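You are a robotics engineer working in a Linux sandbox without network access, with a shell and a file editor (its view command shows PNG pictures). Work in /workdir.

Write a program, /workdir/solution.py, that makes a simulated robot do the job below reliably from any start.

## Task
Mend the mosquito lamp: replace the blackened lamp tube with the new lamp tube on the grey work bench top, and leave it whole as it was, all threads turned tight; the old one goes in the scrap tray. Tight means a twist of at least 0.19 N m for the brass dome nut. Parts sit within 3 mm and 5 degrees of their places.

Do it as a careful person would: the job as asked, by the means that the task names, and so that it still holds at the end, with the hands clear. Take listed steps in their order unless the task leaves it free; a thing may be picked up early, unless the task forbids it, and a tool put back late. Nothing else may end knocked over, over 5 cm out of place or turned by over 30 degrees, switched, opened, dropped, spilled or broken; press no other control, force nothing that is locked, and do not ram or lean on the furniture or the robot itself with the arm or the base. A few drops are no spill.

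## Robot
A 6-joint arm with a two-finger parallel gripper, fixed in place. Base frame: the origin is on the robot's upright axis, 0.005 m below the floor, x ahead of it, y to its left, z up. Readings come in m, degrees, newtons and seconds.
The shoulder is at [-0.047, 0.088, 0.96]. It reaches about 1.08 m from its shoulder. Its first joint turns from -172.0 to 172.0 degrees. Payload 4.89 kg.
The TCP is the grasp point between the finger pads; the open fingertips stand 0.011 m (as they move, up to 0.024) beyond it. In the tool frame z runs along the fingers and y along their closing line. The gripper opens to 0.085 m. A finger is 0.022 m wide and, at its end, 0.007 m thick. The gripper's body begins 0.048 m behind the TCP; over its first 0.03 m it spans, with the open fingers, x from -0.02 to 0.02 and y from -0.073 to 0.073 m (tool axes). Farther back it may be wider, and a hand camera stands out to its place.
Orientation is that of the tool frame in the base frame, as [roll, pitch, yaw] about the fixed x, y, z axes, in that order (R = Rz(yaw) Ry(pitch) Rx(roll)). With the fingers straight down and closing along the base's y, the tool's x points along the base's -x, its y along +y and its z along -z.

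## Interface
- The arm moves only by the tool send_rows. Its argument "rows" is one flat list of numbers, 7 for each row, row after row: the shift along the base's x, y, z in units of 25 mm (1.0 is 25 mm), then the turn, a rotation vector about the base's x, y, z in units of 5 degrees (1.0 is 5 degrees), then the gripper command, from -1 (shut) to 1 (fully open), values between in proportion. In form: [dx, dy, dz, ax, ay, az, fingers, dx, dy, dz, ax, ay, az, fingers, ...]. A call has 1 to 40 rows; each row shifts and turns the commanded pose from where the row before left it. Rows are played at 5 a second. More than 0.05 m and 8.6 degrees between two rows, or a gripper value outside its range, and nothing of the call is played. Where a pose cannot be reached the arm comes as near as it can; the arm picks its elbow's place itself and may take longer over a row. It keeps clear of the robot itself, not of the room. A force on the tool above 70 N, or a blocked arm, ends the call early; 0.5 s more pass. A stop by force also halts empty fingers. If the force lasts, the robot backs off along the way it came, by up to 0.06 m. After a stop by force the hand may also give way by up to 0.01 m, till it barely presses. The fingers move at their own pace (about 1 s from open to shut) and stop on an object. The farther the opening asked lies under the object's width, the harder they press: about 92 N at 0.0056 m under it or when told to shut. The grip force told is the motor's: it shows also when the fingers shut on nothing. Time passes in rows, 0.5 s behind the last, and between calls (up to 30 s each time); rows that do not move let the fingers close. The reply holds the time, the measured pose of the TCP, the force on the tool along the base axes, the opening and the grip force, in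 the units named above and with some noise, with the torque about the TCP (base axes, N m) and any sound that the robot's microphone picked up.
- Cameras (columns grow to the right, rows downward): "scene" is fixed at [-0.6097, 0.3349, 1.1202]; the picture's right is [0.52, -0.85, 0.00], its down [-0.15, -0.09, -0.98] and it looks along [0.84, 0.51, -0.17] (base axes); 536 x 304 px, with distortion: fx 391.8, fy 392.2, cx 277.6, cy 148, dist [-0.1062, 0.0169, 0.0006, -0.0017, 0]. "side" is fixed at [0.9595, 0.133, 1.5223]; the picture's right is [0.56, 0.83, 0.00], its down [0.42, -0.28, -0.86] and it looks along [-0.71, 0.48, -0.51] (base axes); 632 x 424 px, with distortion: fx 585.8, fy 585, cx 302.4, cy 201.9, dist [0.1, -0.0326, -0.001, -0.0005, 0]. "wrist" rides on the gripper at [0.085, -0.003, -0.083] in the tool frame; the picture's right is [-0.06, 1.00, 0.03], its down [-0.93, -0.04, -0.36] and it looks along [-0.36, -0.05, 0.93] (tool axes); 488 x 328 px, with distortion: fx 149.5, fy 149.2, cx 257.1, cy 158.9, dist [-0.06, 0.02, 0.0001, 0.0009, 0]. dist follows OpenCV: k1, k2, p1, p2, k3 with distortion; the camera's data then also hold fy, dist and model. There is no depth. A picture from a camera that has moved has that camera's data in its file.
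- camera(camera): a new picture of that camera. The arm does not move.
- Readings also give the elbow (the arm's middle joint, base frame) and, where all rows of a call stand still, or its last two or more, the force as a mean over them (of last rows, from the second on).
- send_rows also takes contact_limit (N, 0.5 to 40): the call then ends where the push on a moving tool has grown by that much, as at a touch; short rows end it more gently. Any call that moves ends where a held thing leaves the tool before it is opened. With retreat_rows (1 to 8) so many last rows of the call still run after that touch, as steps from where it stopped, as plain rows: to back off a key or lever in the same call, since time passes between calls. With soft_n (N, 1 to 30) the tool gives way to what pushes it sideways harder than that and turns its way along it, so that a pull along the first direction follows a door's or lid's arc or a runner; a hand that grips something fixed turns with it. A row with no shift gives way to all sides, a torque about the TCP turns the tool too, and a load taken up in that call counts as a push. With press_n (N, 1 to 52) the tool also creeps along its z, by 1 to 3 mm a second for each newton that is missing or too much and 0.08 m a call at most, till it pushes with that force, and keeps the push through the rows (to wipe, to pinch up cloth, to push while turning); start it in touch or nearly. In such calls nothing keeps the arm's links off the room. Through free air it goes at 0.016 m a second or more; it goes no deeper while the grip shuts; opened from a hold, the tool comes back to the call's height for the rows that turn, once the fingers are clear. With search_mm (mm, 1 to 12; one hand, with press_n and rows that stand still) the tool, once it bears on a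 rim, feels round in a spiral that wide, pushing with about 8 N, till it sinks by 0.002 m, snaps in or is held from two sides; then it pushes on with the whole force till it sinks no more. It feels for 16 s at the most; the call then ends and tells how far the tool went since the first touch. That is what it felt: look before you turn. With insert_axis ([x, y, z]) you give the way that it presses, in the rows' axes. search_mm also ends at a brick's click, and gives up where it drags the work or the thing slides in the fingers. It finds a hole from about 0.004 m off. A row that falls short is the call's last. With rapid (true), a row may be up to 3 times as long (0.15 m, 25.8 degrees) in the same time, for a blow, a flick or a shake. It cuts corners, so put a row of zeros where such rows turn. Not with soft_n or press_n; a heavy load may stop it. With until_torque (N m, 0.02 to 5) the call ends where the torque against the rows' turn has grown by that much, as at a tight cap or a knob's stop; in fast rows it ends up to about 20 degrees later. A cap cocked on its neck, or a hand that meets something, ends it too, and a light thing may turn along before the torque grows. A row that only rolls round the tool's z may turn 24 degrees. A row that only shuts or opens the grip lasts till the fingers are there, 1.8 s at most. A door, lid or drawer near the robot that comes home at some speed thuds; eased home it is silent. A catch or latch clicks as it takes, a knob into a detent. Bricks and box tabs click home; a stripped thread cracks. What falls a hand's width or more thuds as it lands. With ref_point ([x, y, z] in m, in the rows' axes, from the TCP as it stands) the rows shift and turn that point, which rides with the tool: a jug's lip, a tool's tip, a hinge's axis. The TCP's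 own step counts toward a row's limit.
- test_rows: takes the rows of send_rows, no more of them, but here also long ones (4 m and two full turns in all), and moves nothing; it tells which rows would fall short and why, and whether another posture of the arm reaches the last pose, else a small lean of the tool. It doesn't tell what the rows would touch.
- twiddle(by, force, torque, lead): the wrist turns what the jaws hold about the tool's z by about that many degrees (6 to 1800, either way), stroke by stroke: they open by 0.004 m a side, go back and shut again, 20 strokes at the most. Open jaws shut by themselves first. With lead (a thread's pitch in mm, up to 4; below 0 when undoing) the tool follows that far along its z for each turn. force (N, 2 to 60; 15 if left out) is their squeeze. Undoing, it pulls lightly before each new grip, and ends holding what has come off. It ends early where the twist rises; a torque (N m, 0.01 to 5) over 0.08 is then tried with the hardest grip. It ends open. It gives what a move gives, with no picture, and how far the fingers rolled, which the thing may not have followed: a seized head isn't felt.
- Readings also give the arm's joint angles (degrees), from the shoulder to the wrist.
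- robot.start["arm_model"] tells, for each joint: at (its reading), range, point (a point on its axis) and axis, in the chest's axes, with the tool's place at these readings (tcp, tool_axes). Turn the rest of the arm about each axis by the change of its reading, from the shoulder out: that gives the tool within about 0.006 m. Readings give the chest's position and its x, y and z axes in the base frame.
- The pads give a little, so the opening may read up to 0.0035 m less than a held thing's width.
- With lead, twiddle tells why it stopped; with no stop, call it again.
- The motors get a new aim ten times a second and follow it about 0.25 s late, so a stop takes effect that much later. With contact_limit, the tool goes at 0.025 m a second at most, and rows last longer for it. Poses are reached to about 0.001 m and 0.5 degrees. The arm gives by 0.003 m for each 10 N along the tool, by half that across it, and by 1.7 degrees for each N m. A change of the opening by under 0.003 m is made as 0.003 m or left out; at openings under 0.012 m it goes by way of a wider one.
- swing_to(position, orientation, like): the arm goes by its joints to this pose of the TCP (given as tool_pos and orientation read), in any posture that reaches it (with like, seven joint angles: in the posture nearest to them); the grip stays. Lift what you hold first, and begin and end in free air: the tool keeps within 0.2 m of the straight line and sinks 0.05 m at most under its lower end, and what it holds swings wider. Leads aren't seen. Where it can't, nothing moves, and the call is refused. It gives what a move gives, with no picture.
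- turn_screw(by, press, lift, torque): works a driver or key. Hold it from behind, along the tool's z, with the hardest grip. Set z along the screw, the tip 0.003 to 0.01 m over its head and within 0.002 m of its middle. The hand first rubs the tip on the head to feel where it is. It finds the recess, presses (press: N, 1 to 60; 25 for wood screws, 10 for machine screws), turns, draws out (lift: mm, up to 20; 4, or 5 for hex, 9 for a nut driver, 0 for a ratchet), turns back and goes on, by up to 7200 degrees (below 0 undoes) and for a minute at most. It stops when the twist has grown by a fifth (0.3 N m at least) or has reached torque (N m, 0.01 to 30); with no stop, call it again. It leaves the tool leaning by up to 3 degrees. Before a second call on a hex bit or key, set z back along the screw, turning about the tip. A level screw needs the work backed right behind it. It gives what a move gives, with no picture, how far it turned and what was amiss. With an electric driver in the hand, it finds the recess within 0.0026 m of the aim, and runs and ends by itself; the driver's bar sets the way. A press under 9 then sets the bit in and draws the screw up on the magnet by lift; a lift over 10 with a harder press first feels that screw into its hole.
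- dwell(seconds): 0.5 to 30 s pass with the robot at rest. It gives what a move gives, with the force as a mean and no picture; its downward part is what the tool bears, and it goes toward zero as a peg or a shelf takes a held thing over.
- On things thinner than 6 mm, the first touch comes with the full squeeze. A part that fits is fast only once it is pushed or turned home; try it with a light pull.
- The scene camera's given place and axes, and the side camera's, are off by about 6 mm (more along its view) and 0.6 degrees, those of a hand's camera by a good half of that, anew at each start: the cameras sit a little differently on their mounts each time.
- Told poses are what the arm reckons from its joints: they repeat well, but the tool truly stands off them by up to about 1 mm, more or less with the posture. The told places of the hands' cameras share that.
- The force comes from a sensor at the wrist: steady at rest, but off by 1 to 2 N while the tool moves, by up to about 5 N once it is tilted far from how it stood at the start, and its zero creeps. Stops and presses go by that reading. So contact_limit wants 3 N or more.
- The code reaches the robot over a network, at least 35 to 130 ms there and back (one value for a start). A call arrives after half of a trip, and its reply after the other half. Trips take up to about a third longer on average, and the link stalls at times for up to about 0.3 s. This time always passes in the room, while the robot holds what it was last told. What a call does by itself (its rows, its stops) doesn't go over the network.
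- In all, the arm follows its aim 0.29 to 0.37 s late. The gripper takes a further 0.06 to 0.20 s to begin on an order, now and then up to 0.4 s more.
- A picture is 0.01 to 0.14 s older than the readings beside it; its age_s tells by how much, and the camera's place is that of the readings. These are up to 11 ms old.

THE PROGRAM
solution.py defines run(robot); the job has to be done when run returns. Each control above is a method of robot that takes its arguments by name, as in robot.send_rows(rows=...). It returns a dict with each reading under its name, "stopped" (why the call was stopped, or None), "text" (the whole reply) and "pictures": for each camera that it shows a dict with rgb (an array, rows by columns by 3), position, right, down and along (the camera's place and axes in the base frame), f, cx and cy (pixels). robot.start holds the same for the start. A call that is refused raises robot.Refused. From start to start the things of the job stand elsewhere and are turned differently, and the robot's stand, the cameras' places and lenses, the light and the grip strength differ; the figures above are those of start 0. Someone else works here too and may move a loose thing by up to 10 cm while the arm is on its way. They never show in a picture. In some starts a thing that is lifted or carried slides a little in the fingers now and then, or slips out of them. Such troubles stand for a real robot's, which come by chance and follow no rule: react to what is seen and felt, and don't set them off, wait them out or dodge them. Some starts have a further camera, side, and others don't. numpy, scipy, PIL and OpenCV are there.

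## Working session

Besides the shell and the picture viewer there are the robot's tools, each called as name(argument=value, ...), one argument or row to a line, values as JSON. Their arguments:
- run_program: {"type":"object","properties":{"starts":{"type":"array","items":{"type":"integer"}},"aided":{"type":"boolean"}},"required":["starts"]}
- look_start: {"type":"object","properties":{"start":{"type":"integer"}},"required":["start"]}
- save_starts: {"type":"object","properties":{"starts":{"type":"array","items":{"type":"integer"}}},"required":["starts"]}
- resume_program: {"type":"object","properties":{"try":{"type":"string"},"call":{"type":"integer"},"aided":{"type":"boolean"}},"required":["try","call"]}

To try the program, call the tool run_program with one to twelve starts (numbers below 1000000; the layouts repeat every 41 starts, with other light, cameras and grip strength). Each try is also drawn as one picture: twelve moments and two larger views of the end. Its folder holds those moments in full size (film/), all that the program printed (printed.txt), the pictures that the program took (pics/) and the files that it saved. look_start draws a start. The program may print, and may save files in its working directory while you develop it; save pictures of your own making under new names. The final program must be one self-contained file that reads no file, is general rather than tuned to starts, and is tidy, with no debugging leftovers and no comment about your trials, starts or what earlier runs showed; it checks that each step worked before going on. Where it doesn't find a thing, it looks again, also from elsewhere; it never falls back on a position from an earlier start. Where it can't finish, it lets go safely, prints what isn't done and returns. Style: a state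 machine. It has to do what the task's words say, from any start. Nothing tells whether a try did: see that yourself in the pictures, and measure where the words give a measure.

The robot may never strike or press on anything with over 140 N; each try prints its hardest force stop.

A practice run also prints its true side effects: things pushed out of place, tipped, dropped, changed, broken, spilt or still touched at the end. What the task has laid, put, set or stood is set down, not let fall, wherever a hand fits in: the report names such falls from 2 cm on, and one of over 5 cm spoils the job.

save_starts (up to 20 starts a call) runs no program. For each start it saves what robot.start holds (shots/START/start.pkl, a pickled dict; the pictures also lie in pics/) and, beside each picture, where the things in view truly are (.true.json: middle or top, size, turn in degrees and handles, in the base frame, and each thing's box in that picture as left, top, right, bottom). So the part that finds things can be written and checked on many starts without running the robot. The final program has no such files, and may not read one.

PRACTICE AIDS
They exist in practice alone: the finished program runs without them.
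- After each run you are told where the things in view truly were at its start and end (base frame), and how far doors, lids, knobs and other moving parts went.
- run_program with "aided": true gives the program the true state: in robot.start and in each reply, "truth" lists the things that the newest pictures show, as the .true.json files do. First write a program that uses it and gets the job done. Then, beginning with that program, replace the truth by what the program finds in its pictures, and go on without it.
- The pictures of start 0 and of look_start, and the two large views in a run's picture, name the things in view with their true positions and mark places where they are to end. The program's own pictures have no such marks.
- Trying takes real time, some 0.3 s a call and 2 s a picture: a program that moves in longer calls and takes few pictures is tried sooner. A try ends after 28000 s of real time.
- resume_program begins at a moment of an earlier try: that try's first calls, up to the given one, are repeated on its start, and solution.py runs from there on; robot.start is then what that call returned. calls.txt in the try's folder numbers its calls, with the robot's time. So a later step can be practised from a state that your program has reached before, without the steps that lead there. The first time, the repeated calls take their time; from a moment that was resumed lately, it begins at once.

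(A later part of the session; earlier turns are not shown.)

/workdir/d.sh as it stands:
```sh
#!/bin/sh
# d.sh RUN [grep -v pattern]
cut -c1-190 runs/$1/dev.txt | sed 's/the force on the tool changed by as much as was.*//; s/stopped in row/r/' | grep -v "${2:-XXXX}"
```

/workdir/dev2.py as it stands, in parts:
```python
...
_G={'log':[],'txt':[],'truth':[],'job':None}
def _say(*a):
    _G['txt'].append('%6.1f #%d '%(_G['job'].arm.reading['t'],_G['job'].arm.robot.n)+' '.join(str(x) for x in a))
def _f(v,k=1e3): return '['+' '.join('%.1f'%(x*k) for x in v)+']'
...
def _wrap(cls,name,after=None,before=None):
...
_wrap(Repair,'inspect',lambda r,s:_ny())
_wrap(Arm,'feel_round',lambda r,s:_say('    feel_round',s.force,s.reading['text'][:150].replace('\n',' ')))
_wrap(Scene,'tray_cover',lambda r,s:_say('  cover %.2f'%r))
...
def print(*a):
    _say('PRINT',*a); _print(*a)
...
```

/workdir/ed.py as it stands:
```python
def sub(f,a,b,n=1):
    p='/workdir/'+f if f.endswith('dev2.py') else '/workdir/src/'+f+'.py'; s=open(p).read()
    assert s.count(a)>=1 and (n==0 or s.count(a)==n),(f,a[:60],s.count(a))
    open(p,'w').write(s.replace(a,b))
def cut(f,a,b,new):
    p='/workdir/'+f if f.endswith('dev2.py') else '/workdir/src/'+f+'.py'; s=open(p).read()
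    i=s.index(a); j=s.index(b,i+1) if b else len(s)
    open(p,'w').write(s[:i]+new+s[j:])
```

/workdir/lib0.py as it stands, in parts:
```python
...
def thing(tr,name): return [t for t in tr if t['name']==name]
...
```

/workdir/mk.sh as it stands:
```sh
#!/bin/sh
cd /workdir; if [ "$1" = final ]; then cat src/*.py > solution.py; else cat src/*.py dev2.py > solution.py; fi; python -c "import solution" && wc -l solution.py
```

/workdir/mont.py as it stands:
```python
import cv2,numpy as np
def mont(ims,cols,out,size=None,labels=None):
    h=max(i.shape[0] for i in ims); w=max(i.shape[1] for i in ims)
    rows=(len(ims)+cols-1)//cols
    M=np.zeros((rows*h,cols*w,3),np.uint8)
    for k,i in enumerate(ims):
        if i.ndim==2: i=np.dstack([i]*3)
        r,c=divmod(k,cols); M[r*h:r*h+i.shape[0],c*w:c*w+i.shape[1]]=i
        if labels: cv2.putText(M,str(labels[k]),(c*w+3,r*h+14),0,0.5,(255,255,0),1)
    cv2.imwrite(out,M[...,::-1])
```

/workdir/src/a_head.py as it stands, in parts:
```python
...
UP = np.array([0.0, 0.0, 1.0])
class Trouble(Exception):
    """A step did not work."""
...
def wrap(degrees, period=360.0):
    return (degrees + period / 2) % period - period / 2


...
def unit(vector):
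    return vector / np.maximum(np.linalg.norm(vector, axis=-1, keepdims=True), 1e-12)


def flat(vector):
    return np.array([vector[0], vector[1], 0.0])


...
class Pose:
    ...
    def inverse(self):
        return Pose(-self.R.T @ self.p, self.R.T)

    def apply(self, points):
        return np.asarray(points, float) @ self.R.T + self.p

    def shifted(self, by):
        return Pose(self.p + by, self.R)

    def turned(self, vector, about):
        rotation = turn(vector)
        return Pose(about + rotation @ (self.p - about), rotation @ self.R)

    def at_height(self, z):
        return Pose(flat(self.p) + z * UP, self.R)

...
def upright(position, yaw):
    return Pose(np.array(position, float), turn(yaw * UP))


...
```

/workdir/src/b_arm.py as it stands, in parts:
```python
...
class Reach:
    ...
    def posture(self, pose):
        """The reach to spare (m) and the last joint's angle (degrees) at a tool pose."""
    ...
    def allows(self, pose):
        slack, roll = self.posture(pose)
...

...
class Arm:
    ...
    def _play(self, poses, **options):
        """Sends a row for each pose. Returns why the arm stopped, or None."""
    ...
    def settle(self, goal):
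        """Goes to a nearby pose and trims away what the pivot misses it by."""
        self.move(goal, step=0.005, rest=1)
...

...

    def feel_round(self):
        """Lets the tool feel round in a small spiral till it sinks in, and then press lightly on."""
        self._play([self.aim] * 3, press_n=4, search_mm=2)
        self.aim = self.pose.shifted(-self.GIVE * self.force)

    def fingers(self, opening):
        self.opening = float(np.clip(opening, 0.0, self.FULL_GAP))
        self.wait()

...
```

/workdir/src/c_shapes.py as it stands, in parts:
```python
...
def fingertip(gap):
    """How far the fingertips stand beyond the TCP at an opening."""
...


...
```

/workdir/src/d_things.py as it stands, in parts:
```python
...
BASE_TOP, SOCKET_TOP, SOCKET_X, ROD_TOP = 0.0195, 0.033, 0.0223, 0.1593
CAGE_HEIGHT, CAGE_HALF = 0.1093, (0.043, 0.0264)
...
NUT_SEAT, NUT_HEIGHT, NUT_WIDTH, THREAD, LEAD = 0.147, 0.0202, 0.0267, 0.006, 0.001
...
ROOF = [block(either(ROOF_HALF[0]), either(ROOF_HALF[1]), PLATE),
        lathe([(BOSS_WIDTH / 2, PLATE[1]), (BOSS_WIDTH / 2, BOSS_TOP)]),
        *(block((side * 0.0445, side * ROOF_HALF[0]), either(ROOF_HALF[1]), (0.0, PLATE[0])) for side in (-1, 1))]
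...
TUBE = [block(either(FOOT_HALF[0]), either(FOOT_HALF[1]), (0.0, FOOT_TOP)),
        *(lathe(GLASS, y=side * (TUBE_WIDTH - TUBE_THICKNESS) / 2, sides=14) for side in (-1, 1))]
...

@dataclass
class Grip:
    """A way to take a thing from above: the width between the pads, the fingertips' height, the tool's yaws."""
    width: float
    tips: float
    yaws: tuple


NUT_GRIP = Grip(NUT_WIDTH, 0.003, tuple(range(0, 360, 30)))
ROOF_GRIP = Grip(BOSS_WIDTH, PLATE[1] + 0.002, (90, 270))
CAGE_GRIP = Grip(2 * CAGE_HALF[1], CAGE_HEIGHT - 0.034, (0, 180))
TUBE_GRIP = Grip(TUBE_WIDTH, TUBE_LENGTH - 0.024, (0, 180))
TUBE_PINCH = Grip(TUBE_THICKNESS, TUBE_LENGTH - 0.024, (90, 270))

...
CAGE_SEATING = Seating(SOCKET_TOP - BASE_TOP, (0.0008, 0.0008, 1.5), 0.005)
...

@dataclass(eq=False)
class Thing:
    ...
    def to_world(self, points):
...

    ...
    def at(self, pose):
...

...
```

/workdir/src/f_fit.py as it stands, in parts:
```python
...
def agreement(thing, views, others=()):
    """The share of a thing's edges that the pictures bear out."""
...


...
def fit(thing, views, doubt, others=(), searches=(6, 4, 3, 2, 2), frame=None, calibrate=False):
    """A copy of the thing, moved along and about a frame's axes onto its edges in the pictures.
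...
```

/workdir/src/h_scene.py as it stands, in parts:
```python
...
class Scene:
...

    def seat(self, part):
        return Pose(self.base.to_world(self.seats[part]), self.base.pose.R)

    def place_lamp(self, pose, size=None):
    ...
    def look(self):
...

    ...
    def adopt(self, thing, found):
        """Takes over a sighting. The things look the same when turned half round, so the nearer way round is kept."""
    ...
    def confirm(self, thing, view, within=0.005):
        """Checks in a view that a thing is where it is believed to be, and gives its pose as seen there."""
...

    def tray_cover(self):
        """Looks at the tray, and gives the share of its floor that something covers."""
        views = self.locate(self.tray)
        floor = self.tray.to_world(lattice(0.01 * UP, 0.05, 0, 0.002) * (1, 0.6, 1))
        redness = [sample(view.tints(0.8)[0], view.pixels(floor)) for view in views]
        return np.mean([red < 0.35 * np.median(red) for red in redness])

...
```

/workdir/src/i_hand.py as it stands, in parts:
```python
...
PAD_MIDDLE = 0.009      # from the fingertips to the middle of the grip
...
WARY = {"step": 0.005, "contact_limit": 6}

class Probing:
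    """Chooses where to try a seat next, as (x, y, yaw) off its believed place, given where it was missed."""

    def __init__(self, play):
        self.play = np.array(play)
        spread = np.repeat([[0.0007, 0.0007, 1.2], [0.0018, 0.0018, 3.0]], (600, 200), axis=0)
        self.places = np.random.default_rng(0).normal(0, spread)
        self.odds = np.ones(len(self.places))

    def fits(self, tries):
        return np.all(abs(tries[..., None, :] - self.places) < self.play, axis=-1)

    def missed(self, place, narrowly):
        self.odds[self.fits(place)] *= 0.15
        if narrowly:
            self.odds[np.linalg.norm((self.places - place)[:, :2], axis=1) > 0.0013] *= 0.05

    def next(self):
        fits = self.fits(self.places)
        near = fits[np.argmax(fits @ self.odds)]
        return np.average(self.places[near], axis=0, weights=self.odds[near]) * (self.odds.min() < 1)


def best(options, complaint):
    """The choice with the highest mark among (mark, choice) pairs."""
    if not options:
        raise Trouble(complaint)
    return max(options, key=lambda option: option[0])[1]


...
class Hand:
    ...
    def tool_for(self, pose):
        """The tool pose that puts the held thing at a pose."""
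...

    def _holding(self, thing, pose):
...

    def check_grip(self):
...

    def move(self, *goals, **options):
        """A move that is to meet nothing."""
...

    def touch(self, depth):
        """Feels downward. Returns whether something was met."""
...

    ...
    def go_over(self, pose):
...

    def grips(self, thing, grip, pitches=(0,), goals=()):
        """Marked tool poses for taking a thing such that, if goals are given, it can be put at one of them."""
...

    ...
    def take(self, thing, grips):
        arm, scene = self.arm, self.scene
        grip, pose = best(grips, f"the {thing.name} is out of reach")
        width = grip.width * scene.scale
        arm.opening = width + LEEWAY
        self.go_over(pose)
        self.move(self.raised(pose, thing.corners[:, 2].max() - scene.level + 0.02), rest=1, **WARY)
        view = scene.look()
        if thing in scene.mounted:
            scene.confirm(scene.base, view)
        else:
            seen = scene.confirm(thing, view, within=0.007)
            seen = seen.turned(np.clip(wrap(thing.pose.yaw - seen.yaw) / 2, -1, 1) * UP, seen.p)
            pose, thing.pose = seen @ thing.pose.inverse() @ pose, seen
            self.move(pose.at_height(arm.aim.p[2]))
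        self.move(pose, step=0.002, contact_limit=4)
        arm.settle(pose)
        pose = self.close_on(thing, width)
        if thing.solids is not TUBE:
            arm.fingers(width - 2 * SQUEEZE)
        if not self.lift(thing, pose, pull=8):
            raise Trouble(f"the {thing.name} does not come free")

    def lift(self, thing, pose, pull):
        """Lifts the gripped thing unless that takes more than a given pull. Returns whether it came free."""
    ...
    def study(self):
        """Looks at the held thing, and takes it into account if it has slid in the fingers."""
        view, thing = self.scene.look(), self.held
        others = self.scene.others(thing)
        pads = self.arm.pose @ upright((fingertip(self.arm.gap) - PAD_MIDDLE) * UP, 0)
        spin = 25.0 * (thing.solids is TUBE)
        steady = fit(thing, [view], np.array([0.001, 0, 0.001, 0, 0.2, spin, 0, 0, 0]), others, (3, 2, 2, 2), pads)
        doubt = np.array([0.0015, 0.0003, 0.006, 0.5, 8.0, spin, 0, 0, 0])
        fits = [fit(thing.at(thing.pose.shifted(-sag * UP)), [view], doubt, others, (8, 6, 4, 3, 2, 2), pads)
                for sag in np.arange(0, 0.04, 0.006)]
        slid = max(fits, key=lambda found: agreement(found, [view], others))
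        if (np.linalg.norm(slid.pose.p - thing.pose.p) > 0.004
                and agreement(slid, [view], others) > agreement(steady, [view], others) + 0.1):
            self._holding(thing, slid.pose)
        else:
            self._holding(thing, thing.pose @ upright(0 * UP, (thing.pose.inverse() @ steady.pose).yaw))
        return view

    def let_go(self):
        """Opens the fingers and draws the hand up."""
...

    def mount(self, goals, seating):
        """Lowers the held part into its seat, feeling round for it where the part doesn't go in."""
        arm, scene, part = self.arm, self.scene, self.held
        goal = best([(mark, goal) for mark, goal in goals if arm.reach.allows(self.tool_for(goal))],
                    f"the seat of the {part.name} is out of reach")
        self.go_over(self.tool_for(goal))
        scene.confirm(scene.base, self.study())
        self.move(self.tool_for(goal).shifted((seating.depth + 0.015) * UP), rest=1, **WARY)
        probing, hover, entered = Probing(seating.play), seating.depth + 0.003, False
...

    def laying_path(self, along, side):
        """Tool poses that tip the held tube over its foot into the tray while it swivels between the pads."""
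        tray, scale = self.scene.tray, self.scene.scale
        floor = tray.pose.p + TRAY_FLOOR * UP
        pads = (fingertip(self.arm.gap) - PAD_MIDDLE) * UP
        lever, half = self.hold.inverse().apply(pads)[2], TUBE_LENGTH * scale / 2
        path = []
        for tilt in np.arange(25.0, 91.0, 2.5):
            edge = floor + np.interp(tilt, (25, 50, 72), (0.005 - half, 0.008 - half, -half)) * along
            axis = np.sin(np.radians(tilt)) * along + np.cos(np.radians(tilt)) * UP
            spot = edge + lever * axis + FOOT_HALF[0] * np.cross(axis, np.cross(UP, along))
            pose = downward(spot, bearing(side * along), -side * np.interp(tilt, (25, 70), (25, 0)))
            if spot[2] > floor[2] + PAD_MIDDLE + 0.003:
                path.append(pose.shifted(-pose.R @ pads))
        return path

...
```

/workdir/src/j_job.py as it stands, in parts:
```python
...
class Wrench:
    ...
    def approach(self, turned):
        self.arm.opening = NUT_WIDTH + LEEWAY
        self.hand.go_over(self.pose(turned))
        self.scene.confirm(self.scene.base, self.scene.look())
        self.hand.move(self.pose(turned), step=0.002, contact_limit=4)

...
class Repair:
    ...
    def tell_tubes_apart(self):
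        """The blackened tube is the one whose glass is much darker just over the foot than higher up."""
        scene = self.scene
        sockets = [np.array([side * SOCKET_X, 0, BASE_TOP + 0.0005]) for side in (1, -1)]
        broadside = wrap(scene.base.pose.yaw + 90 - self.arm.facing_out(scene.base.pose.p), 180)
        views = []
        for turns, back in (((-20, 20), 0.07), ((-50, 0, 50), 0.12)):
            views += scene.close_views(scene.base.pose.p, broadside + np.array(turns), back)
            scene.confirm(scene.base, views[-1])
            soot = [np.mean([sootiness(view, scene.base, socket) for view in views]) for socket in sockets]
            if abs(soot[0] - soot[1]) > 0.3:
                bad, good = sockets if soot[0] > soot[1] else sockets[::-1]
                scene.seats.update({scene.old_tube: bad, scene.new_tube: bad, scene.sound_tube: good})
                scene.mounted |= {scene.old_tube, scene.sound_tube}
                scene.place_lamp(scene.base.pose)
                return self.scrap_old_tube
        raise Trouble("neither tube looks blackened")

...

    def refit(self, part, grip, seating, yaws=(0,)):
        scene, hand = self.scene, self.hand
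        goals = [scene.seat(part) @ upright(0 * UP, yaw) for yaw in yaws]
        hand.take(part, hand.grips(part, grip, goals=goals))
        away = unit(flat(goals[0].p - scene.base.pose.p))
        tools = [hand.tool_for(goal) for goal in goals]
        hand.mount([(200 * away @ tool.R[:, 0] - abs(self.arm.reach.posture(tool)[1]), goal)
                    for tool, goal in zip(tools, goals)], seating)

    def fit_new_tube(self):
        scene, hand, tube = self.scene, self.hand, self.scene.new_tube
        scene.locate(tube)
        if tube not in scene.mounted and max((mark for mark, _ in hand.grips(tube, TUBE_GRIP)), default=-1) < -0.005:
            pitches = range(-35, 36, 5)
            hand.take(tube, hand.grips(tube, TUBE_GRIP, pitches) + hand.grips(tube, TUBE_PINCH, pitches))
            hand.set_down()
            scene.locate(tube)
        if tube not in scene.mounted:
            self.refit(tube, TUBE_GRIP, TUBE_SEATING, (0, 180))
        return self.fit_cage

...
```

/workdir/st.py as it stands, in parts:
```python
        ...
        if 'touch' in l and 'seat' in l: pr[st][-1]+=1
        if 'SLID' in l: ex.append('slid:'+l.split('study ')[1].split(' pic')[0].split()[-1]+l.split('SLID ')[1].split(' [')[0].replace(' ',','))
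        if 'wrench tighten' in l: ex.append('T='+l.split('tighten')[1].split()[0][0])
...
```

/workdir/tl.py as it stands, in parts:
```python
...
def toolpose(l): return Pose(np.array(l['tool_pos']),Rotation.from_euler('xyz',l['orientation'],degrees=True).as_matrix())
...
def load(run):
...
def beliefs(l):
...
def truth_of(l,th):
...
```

```bash
cd /workdir && cp -r src src_bak_024 && python - <<'E'
from ed import *
cut('d_things','@dataclass\nclass Seating','@dataclass(eq=False)','''@dataclass
class Seating:
    """How a part goes into its seat: from how high, and from what height on it counts as home."""
    depth: float
    home: float


TUBE_SEATING = CAGE_SEATING = Seating(SOCKET_TOP - BASE_TOP, 0.005)
ROOF_SEATING = Seating(ROD_TOP - BASE_TOP - CAGE_HEIGHT, 0.0025)
NUT_SEATING = Seating(ROD_TOP - NUT_SEAT - THREAD, 0.0025)


''')
cut('b_arm','    def feel_round(self):','    def fingers(','''    def press(self, **options):
        """Presses lightly along the tool, and goes on as far as that takes it."""
        self._play([self.aim] * 8, press_n=4, **options)
        self.aim = self.pose.shifted(-self.GIVE * self.force)

''')
cut('i_hand','class Probing:','def best(','')
cut('i_hand','    def mount(self','    def laying_path','''    def work_in(self, home):
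        """Presses the held part down, feeling round wherever it catches. Returns whether it came below a height."""
        arm, part = self.arm, self.held
        for _ in range(5):
            arm.press()
            self.check_grip()
            caught = part.pose.p[2]
            if caught < home:
                self.study()
                return part.pose.p[2] < home
            arm.press(search_mm=3)
            self.check_grip()
            if part.pose.p[2] > caught - 0.0015:
                break
        return False

    def mount(self, yaws, seating):
        """Lowers the held part into its seat, at the yaw that has the camera outward and the wrist in mid range."""
        arm, scene, part = self.arm, self.scene, self.held
        outward = unit(flat(scene.seat(part).p - scene.base.pose.p))
        tools = {yaw: self.tool_for(scene.seat(part, yaw)) for yaw in yaws}
        yaw = best([(200 * outward @ tool.R[:, 0] - abs(arm.reach.posture(tool)[1]), yaw)
                    for yaw, tool in tools.items() if arm.reach.allows(tool)],
                   f"the seat of the {part.name} is out of reach")
        for twist in (0, 0, 2, -2):
            self.go_over(tools[yaw])
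            scene.track_lamp(self.study())
            goal = scene.seat(part, yaw + twist)
            self.move(self.tool_for(goal).at_height(arm.aim.p[2]))
            self.move(self.tool_for(goal).shifted((seating.depth + 0.015) * UP), rest=1, **WARY)
            self.study()
            arm.settle(self.tool_for(goal).shifted((seating.depth + 0.003) * UP))
            if self.touch(seating.depth + 0.011) and self.work_in(goal.p[2] + seating.home):
                break
            self.lift(part, part.pose, pull=8)
        else:
            raise Trouble(f"the {part.name} did not go into its seat")
        scene.mounted.add(part)
        self.let_go()
        view = scene.look()
        scene.track_lamp(view)
        scene.confirm(part, view)

''')
sub('i_hand','''        view = scene.look()
        if thing in scene.mounted:
            scene.confirm(scene.base, view)
        else:
            seen = scene.confirm(thing, view, within=0.007)
            seen = seen.turned(np.clip(wrap(thing.pose.yaw - seen.yaw) / 2, -1, 1) * UP, seen.p)
            pose, thing.pose = seen @ thing.pose.inverse() @ pose, seen
            self.move(pose.at_height(arm.aim.p[2]))
''','''        view, believed = scene.look(), thing.pose
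        if thing in scene.mounted:
            scene.track_lamp(view)
        else:
            seen = scene.confirm(thing, view, within=0.007)
            thing.pose = seen.turned(np.clip(wrap(believed.yaw - seen.yaw) / 2, -1, 1) * UP, seen.p)
        pose = thing.pose @ believed.inverse() @ pose
        self.move(pose.at_height(arm.aim.p[2]))
''')
sub('i_hand',"spin = 25.0 * (thing.solids is TUBE)","spin = 25.0 * (thing.solids in (TUBE, ROOF))")
sub('i_hand',"np.linalg.norm(slid.pose.p - thing.pose.p) > 0.004","np.linalg.norm(slid.corners - steady.corners, axis=1).max() > 0.004")
sub('h_scene','''    def seat(self, part):
        return Pose(self.base.to_world(self.seats[part]), self.base.pose.R)
''','''    def seat(self, part, yaw=0.0):
        return upright(self.base.to_world(self.seats[part]), self.base.pose.yaw + yaw)
''')
sub('h_scene','''    def tray_cover(self):''','''    def track_lamp(self, view):
        self.adopt(self.base, self.base.at(self.confirm(self.base, view)))

    def tray_cover(self):''')
cut('j_job','    def refit(self','    def fit_new_tube','''    def refit(self, part, grip, seating, yaws=(0,)):
        self.hand.take(part, self.hand.grips(part, grip, goals=[self.scene.seat(part, yaw) for yaw in yaws]))
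        self.hand.mount(yaws, seating)

''')
sub('j_job',"self.scene.confirm(self.scene.base, self.scene.look())","self.scene.track_lamp(self.scene.look())")
sub('j_job',"scene.confirm(scene.base, views[-1])","scene.track_lamp(views[-1])")
s=open('dev2.py').read()
i=s.index("_wrap(Arm,'feel_round'"); j=s.index('\n',i)
s=s[:i]+"_wrap(Arm,'press',lambda r,s,**k:(lambda J:_say('    search' if k else '    press',s.force,_f(J.scene.seat(J.hand.held).inverse().apply((s.pose@J.hand.hold).p))))(_G['job']))"+s[j:]
open('dev2.py','w').write(s)
s=open('st.py').read().replace("        if 'SLID'","        if '   search' in l: ex.append('s:'+st[4:])\n        if 'SLID'"); open('st.py','w').write(s)
E
./mk.sh; grep -n "corners - steady" -B12 -A8 src/i_hand.py
```

```text
1768 solution.py
122-
123-    def study(self):
124-        """Looks at the held thing, and takes it into account if it has slid in the fingers."""
125-        view, thing = self.scene.look(), self.held
126-        others = self.scene.others(thing)
127-        pads = self.arm.pose @ upright((fingertip(self.arm.gap) - PAD_MIDDLE) * UP, 0)
128-        spin = 25.0 * (thing.solids in (TUBE, ROOF))
129-        steady = fit(thing, [view], np.array([0.001, 0, 0.001, 0, 0.2, spin, 0, 0, 0]), others, (3, 2, 2, 2), pads)
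130-        doubt = np.array([0.0015, 0.0003, 0.006, 0.5, 8.0, spin, 0, 0, 0])
131-        fits = [fit(thing.at(thing.pose.shifted(-sag * UP)), [view], doubt, others, (8, 6, 4, 3, 2, 2), pads)
132-                for sag in np.arange(0, 0.04, 0.006)]
133-        slid = max(fits, key=lambda found: agreement(found, [view], others))
134:        if (np.linalg.norm(slid.corners - steady.corners, axis=1).max() > 0.004
135-                and agreement(slid, [view], others) > agreement(steady, [view], others) + 0.1):
136-            self._holding(thing, slid.pose)
137-        else:
138-            self._holding(thing, thing.pose @ upright(0 * UP, (thing.pose.inverse() @ steady.pose).yaw))
139-        return view
140-
141-    def let_go(self):
142-        """Opens the fingers and draws the hand up."""
```

```bash
cd /workdir && python - <<'E'
from ed import *
sub('b_arm','''"""Presses lightly along the tool, and goes on as far as that takes it."""
        self._play([self.aim] * 8, press_n=4, **options)''','''"""Presses lightly downward, and goes on as far as that takes the tool."""
        self._play([self.aim] * 8, press_n=4, insert_axis=[0.0, 0.0, -1.0], **options)''')
E
./mk.sh
```

```text
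1768 solution.py
```

run_program(
  starts=[57],
  aided=true,
)

```text
start 57: the program ran to its end; ended at 1179 s after 535 calls; force stops 0; side effects: none; picture: runs/028_start57/film.png
truly, at the start (base frame, m): mosquito lamp base middle [0.111, 0.664, 0.824], turned -51.0 degrees; lamp tube middle [-0.067, 0.873, 0.792], turned 23.0 degrees; lamp tube middle [0.097, 0.682, 0.812], turned -51.0 degrees; lamp cage middle [0.111, 0.664, 0.819], turned -51.0 degrees; lamp roof middle [0.111, 0.664, 0.88], turned -51.0 degrees; brass dome nut middle [0.111, 0.664, 0.904], turned 158.0 degrees; blackened lamp tube middle [0.125, 0.647, 0.812], turned -51.0 degrees; scrap tray top [0.338, 0.704, 0.748], turned -1.0 degrees; tennis ball middle [-0.115, 0.678, 0.781], turned 12.0 degrees; brown lost property dish middle [-0.115, 0.678, 0.757], turned 12.0 degrees
truly, at the end (base frame, m): mosquito lamp base middle [0.108, 0.663, 0.824], turned -56.0 degrees; lamp tube middle [0.12, 0.645, 0.812], turned 124.0 degrees; lamp tube middle [0.095, 0.682, 0.812], turned -56.0 degrees; lamp cage middle [0.108, 0.664, 0.819], turned -56.0 degrees; lamp roof middle [0.107, 0.664, 0.88], turned -56.0 degrees; brass dome nut middle [0.108, 0.663, 0.902], turned 85.0 degrees; blackened lamp tube middle [0.336, 0.703, 0.763], turned -91.0 degrees; scrap tray top [0.338, 0.704, 0.748], turned -1.0 degrees; tennis ball middle [-0.115, 0.678, 0.781], turned 12.0 degrees; brown lost property dish middle [-0.115, 0.678, 0.757], turned 12.0 degrees; scrap tray middle [0.338, 0.704, 0.758], turned -1.0 degrees; lamp leaflet middle [0.167, 1.041, 0.875], turned -18.0 degrees
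fit_roof: the roof did not go into its seat
The lamp is mended; its nut took a twist of 0.30 N m.
```

```bash
cd /workdir && ./d.sh 028_start57 "stop r " | sed -n '/STATE fit_new/,/STATE run_nut/p' | cut -c1-175 | grep -v "recognise"; ./d.sh 028_start57 | grep "confirm lamp\|wrench undo" | head -8
```

```text
 406.9 #183 STATE fit_new_tube
 422.9 #190   confirm new tube pic 38 0.72 0.73/0.92@0 d [-0.6 -0.2] -0.9 ERR[-0.3 0.0 -0.2] yaw 1.2 tilt 0.0/0
 434.8 #197   close new tube gap-w -0.1 21.1 [-0.13 -0.41  0.12] j6 65
 445.8 #201   study new tube pic 39 0.80 0.80 0.72 0.53 0.52 0.53 0.50 ERR[0.3 -1.2 -0.1] yaw 1.6 tilt 0.4/0 
 445.8 #201   confirm lamp base pic 39 0.81 0.81/0.48@0 0.61/0.39@35 d [0.2 -0.5] 0.1 ERR[0.7 -0.6 -0.5] yaw -0.1 tilt 0.0/0
 454.1 #204   study new tube pic 40 0.71 0.67 0.50 0.45 0.46 0.41 0.41 ERR[0.8 -0.8 -0.6] yaw 0.0 tilt 0.3/0 
 458.6 #207     touch True bottom 33.7 seat [0.5 -0.5 13.5]
 460.9 #208     press [-0.09 -0.73  3.91] [-0.1 0.0 13.4]
 465.1 #209     search [-0.47 -0.94  2.09] [-0.4 -0.8 -0.3]
 467.4 #210     press [-0.27 -0.88  3.5 ] [-0.5 -0.8 -0.3]
 467.4 #211   study new tube pic 41 0.72 0.67 0.60 0.63 0.62 0.59 0.58 ERR[0.4 -0.7 -0.3] yaw 0.8 tilt 0.3/0 
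 472.6 #215   confirm lamp base pic 42 0.82 0.82/0.15@0 0.47/0.11@36 d [0.3 -0.4] 0.2 ERR[0.8 -0.5 -0.5] yaw 0.1 tilt 0.0/0
 472.6 #215   confirm new tube pic 42 0.70 0.71/0.87@0 0.54/0.79@7 d [0.3 -0.3] -0.5 ERR[-0.0 -0.9 -0.0] yaw 0.6 tilt 0.0/0
 472.6 #215 STATE fit_cage
 488.5 #222   confirm cage pic 45 0.72 0.72/0.84@0 0.43/0.70@18 d [0.2 -0.1] -0.0 ERR[0.0 -0.6 -0.8] yaw -0.1 tilt 0.0/0
 501.2 #229   close cage gap-w -0.1 25.8 [-0.21 -0.11  0.17] j6 6
 511.9 #234   study cage pic 46 0.85 0.85 0.85 0.59 0.59 0.59 0.49 ERR[0.2 -1.0 -1.1] yaw 0.1 tilt 0.3/0 
 511.9 #234   confirm lamp base pic 46 0.77 0.77/0.24@0 0.54/0.35@34 d [0.4 -0.6] -0.0 ERR[0.9 -0.7 -0.5] yaw 0.1 tilt 0.0/0
 520.3 #237   study cage pic 47 0.68 0.78 0.73 0.59 0.60 0.60 0.59 0.78 0.61 ERR[-0.2 -0.3 4.1] yaw 0.1 tilt 0.3/0 SLID [-1.0 0.2 6.8] [0.0 0.0 -0.0] -> ERR[-1.0 0.4 -2.6] yaw
 527.3 #242     touch True bottom 31.4 seat [-0.5 0.7 11.7]
 529.5 #243     press [-0.16 -0.69  3.1 ] [-0.1 0.7 11.6]
 548.4 #244     search [-0.5  -0.09  3.19] [-2.5 1.0 -1.7]
 550.6 #245     press [0.46 1.31 3.53] [-2.7 1.0 -1.6]
 550.6 #246   study cage pic 48 0.73 0.72 0.56 0.58 0.58 0.54 0.51 ERR[-0.8 -0.1 -2.7] yaw 0.3 tilt 0.3/0 
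 555.8 #250   confirm lamp base pic 49 0.70 0.71/0.36@0 0.49/0.53@34 d [1.0 -2.1] 0.3 ERR[-0.5 -0.2 -0.5] yaw 0.4 tilt 0.0/0
 555.8 #250   confirm cage pic 49 0.71 0.72/0.87@0 0.47/0.88@20 d [0.5 -1.1] -0.2 ERR[-0.0 -0.2 -1.1] yaw 0.2 tilt 0.0/0
 555.8 #250 STATE fit_roof
 575.1 #257   confirm roof pic 52 0.75 0.75/0.99@0 0.44/0.72@19 d [0.7 -0.1] -0.1 ERR[-0.1 -1.2 -1.1] yaw 0.4 tilt 0.0/0
 582.5 #261   close roof gap-w 0.1 25.9 [-0.43 -0.22  0.4 ] j6 -30
 593.2 #266   study roof pic 53 0.85 0.85 0.85 0.85 0.26 0.27 0.26 ERR[-0.6 -0.7 4.1] yaw 0.4 tilt 0.3/0 
 593.2 #266   confirm lamp base pic 53 0.69 0.69/0.48@0 0.61/0.52@33 d [0.6 -0.8] -0.4 ERR[0.1 -1.0 -0.5] yaw -0.1 tilt 0.0/0
 596.6 #269   study roof pic 54 0.85 0.85 0.85 0.86 0.31 0.29 0.32 ERR[-0.5 -0.4 3.4] yaw -0.0 tilt 0.3/0 
 608.5 #274     touch True bottom 129.1 seat [-0.5 0.1 4.3]
 610.8 #275     press [-0.52 -0.01  2.79] [-0.7 0.1 4.2]
 627.6 #276     search [-0.06 -0.32  3.12] [0.9 2.7 3.7]
 634.0 #280   study roof pic 55 0.81 0.81 0.81 0.82 0.23 0.23 0.28 ERR[-0.2 -0.6 3.7] yaw 0.9 tilt 0.6/1 
 634.0 #280   confirm lamp base pic 55 0.67 0.72/0.46@0 0.64/0.52@34 d [-2.5 0.0] -2.4 ERR[-0.1 -0.2 -0.5] yaw 0.5 tilt 0.0/0
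 637.6 #283   study roof pic 56 0.85 0.85 0.85 0.85 0.32 0.30 0.33 ERR[-0.3 -1.1 3.0] yaw -0.4 tilt 0.6/1 
 645.2 #287     touch True bottom 146.3 seat [0.2 -0.1 21.5]
 647.5 #288     press [-0.42 -0.75  3.06] [0.2 -0.1 21.5]
 652.5 #289     search [-0.68 -0.45  1.3 ] [-0.3 0.2 3.5]
 654.7 #290     press [-0.59 -0.77  3.43] [-0.4 0.1 3.5]
 671.5 #291     search [-0.36 -0.58  2.98] [2.3 2.2 3.1]
 677.9 #295   study roof pic 57 0.83 0.83 0.83 0.83 0.29 0.18 0.25 ERR[0.2 -0.6 2.8] yaw -0.4 tilt 0.3/1 
 677.9 #295   confirm lamp base pic 57 0.72 0.73/0.43@0 0.58/0.53@35 d [-2.7 0.3] -2.8 ERR[0.2 -0.8 -0.5] yaw -0.3 tilt 0.0/0
 681.3 #298   study roof pic 58 0.84 0.84 0.84 0.84 0.28 0.33 0.34 ERR[-0.2 -0.5 2.5] yaw 0.2 tilt 0.3/1 
 691.6 #302     touch True bottom 133.3 seat [0.3 -0.1 8.5]
 693.9 #303     press [-0.57 -0.43  3.2 ] [0.6 0.2 8.3]
 710.7 #304     search [-0.54 -0.46  2.95] [2.2 0.3 3.6]
 713.0 #305     press [ 0.98 -2.88  3.29] [2.1 0.3 3.9]
 729.8 #306     search [-0.48 -0.4   2.98] [-0.3 -0.9 3.2]
 736.2 #310   study roof pic 59 0.82 0.81 0.81 0.82 0.26 0.22 0.24 ERR[-0.2 -0.8 2.9] yaw 0.2 tilt 0.1/2 
 736.2 #310   confirm lamp base pic 59 0.74 0.75/0.46@0 0.60/0.52@34 d [1.7 0.5] -0.2 ERR[-0.1 -0.3 -0.5] yaw 0.4 tilt 0.0/0
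 739.6 #313   study roof pic 60 0.82 0.82 0.82 0.26 0.30 0.31 0.32 ERR[-0.4 -0.2 2.2] yaw -1.1 tilt 0.1/2 
 746.7 #318     touch True bottom 153.2 seat [-0.0 -0.0 28.4]
 749.0 #319     press [ 0.   -0.18  1.22] [-0.3 -0.1 20.7]
 753.5 #320     search [-0.58 -0.28  1.21] [-0.8 -1.6 3.7]
 755.7 #321     press [-0.81 -0.44  3.18] [-0.9 -1.8 3.4]
 772.6 #322     search [-0.58  0.03  3.01] [-1.8 0.7 2.3]
 777.3 #324 PRINT fit_roof: the roof did not go into its seat
 777.3 #324 STATE recover
 786.6 #329   study roof pic 61 0.69 0.68 0.68 0.69 0.47 0.09 0.14 ERR[-0.2 -1.0 1.3] yaw 0.4 tilt 0.1/1 
 799.2 #331     touch True bottom 3.1
 804.3 #334   confirm roof pic 62 0.72 0.72/0.94@0 0.42/0.75@19 d [0.0 0.2] 0.8 ERR[0.4 -0.3 -1.1] yaw -0.6 tilt 0.0/0
 812.0 #338 STATE fit_roof
 829.8 #345   confirm roof pic 67 0.71 0.71/0.99@0 0.42/0.72@19 d [0.6 0.4] 0.1 ERR[0.1 -0.2 -1.1] yaw -0.3 tilt 0.0/0
 840.5 #352   close roof gap-w 0.1 26.0 [-0.28  0.01  0.11] j6 -36
 851.4 #357   study roof pic 68 0.84 0.84 0.84 0.26 0.23 0.23 0.21 ERR[0.6 -0.3 -1.5] yaw -0.2 tilt 0.2/0 
 851.4 #357   confirm lamp base pic 68 0.74 0.74/0.46@0 0.62/0.47@33 d [0.8 -1.3] -0.1 ERR[0.0 -0.1 -0.5] yaw -0.3 tilt 0.0/0
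 854.8 #360   study roof pic 69 0.83 0.83 0.83 0.28 0.33 0.33 0.35 ERR[0.2 -0.3 -0.7] yaw -0.4 tilt 0.2/0 
 864.3 #365     touch True bottom 141.9 seat [-0.4 -0.1 17.1]
 866.6 #366     press [-0.49 -0.55  2.96] [-0.4 -0.1 17.1]
 871.0 #367     search [-0.07  0.05  1.24] [-0.5 0.4 -0.6]
 873.2 #368     press [-0.54 -0.48  3.  ] [-0.5 0.3 -0.6]
 873.2 #369   study roof pic 70 0.86 0.86 0.86 0.29 0.27 0.26 0.28 ERR[0.2 -0.5 -0.9] yaw -0.4 tilt 0.2/0 
 877.9 #373   confirm lamp base pic 71 0.75 0.75/0.97@0 0.36/0.88@31 d [-0.5 -1.2] -0.1 ERR[-0.2 -1.0 -0.5] yaw -0.4 tilt 0.0/0
 877.9 #373   confirm roof pic 71 0.81 0.81/0.99@0 0.42/0.74@21 d [-0.7 -1.3] 0.0 ERR[-0.5 -1.1 -0.3] yaw -0.4 tilt 0.0/0
 877.9 #373 STATE fit_nut
 896.4 #380   confirm dome nut pic 74 0.73 0.74/0.87@0 d [0.1 -0.1] 0.0 ERR[-0.4 -1.4 -0.8] yaw 0.0 tilt 0.0/0
 908.3 #387   close dome nut gap-w 0.6 29.0 [-0.79 -0.07 -0.01] j6 -2
 919.0 #392   study dome nut pic 75 0.68 0.68 0.68 0.24 0.31 0.33 0.37 0.68 0.14 ERR[-0.3 -1.1 3.8] yaw 0.0 tilt 0.4/0 SLID [-0.5 -0.0 5.4] [0.0 -1.1 0.0] -> ERR[-0.1 -0.8 -1.
 919.0 #392   confirm lamp base pic 75 0.78 0.78/0.98@0 0.39/0.85@31 d [-0.5 -1.1] -0.2 ERR[-0.3 -1.0 -0.5] yaw -0.6 tilt 0.0/0
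 922.1 #395   study dome nut pic 76 0.70 0.70 0.24 0.29 0.27 0.43 0.45 ERR[-0.0 -0.3 -2.4] yaw 0.0 tilt 0.3/2 
 927.0 #398     touch True bottom 159.0 seat [0.0 -0.3 4.4]
 929.2 #399     press [-0.74 -2.34  1.95] [-0.5 -0.4 -2.4]
 929.2 #400   study dome nut pic 77 0.70 0.70 0.25 0.16 0.00 0.00 0.00 ERR[-0.2 -1.0 -1.5] yaw 0.0 tilt 0.3/0 
 933.2 #403   confirm lamp base pic 78 0.77 0.77/0.85@0 0.40/0.83@29 d [0.0 0.1] 0.5 ERR[-0.8 -0.7 -0.5] yaw -0.1 tilt 0.0/0
 933.2 #403   confirm dome nut pic 78 0.70 0.70/0.80@0 d [0.1 -0.9] 0.0 ERR[-0.7 -1.7 0.8] yaw 0.0 tilt 0.0/0
 933.2 #403 STATE run_nut_down
  68.8 #30   confirm lamp base pic 14 0.82 0.82/0.81@0 0.36/0.77@34 d [-0.2 -0.1] -0.1 ERR[0.2 -0.4 -3.0] yaw -0.2 tilt 0.0/0
 102.5 #43   confirm lamp base pic 19 0.74 0.74/0.77@0 0.38/0.86@31 d [0.0 0.3] -0.3 ERR[0.4 0.0 -0.5] yaw -0.4 tilt 0.0/0
 224.0 #111   wrench undo None rise 6.0 axis 0.0 0.2 0.2 0.1 0.0 0.0 0.1 0.1 0.1 0.1 0.0 0.2 0.1 0.2 [-0.2 -0.5 -0.7] 22.5 ERR[0.5 -0.1 -0.5] yaw -0.4 tilt 0.0/0
 252.6 #121   confirm lamp base pic 22 0.81 0.81/0.97@0 0.42/0.79@34 d [-0.1 -0.1] 0.3 ERR[0.4 -0.2 -0.5] yaw -0.1 tilt 0.0/0
 295.1 #138   confirm lamp base pic 25 0.65 0.65/0.58@0 0.42/0.42@34 d [0.1 0.2] 0.4 ERR[0.6 0.1 -0.5] yaw 0.3 tilt 0.0/0
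 339.6 #156   confirm lamp base pic 29 0.77 0.77/0.54@0 0.45/0.41@32 d [0.3 -0.6] -0.8 ERR[0.8 -0.7 -0.5] yaw -0.5 tilt 0.0/0
 354.1 #163   confirm lamp base pic 32 0.77 0.77/0.18@0 0.52/0.12@36 d [-0.0 -0.2] 0.2 ERR[0.5 -0.3 -0.5] yaw -0.2 tilt 0.0/0
 445.8 #201   confirm lamp base pic 39 0.81 0.81/0.48@0 0.61/0.39@35 d [0.2 -0.5] 0.1 ERR[0.7 -0.6 -0.5] yaw -0.1 tilt 0.0/0
```

```bash
cd /workdir && cat > t24.py <<'E'
from tl import *
from multiprocessing import Pool
cv2.setNumThreads(1)
def job(run):
    L=load(run); out=[]
    for i,l in enumerate(L):
        if not l['held'] or 'wrist' not in l['pictures']: continue
        v=view(l); B=beliefs(l); th=B[l['held']]; others=[b for b in B.values() if b is not th]; t=truth_of(l,th)
        if not t: continue
        tool=toolpose(l); pads=tool@upright((fingertip(l['finger_gap'])-PAD_MIDDLE)*UP,0)
        spin=25.0*(th.solids in (TUBE,ROOF))
        st=fit(th,[v],np.array([0.001,0,0.001,0,0.2,spin,0,0,0]),others,(3,2,2,2),pads)
        out.append((th.name.split()[-1],run,i,pads.R.T@(th.middle-t['centre'])*1e3,pads.R.T@(st.middle-t['centre'])*1e3,np.linalg.norm(st.pose.p-th.pose.p)*1e3,agreement(st,[v],others)))
    return out
runs=[r.split('/')[-1] for r in sorted(glob.glob('runs/022_*')+glob.glob('runs/024_*')+glob.glob('runs/016_*'))]
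with Pool(2) as p: R=sum(p.map(job,runs),[])
for n in ('tube','cage','roof','nut'):
    X=[r for r in R if r[0]==n and np.linalg.norm(r[3])<3.2]
    print(n,len(X),'belief',np.mean([r[3] for r in X],0),np.std([r[3] for r in X],0),'steady',np.mean([r[4] for r in X],0),np.std([r[4] for r in X],0),'shift pct',np.percentile([r[5] for r in X],[50,90,100]))
    for r in R:
        if r[0]==n and np.linalg.norm(r[3])>=3.2: print('   ',*r[1:5],'%.1f %.2f'%r[5:])
E
OMP_NUM_THREADS=1 python t24.py
```

```text
tube 91 belief [ 0.085 -0.096  0.046] [0.623 0.54  0.607] steady [-0.168 -0.098  0.15 ] [0.622 0.543 0.556] shift pct [0.436 0.749 1.442]
cage 82 belief [-0.252  0.008  0.724] [0.584 0.517 0.6  ] steady [-0.951  0.008  2.008] [0.628 0.517 0.663] shift pct [1.599 2.082 3.805]
    016_start46 27 [-0.436 -0.099 -3.492] [-0.301 -0.099 -2.872] 0.7 0.43
    022_start52 47 [-0.034 -0.02  -6.001] [-1.298 -0.02  -4.852] 1.7 0.54
    022_start56 26 [ -0.651   0.273 -14.808] [ -1.216   0.273 -14.756] 0.6 0.41
    022_start57 27 [ 0.252 -0.443 -3.355] [ 0.316 -0.443 -2.159] 1.2 0.59
    022_start58 47 [-0.723 -0.311 -4.833] [-1.3   -0.311 -3.349] 1.6 0.59
roof 85 belief [-0.303 -0.025  0.44 ] [0.625 0.501 0.651] steady [-0.469 -0.025  1.081] [0.768 0.501 0.564] shift pct [0.785 1.42  1.914]
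nut 94 belief [ 0.098 -0.029  0.723] [0.734 0.482 0.757] steady [ 0.11  -0.029  0.812] [0.656 0.482 0.711] shift pct [0.294 0.555 1.164]
```

```bash
cd /workdir && python - <<'E'
from ed import *
cut('i_hand','        slid = max(fits','        return view','''        found = max([steady] + fits, key=lambda fitted: agreement(fitted, [view], others) + 0.1 * (fitted is steady))
        spun = thing.at(thing.pose @ upright(0 * UP, (thing.pose.inverse() @ found.pose).yaw))
        slid = np.linalg.norm(found.corners - spun.corners, axis=1).mean() > 0.0025
        self._holding(thing, found.pose if slid else spun.pose)
''')
E
./mk.sh
```

```text
1766 solution.py
```

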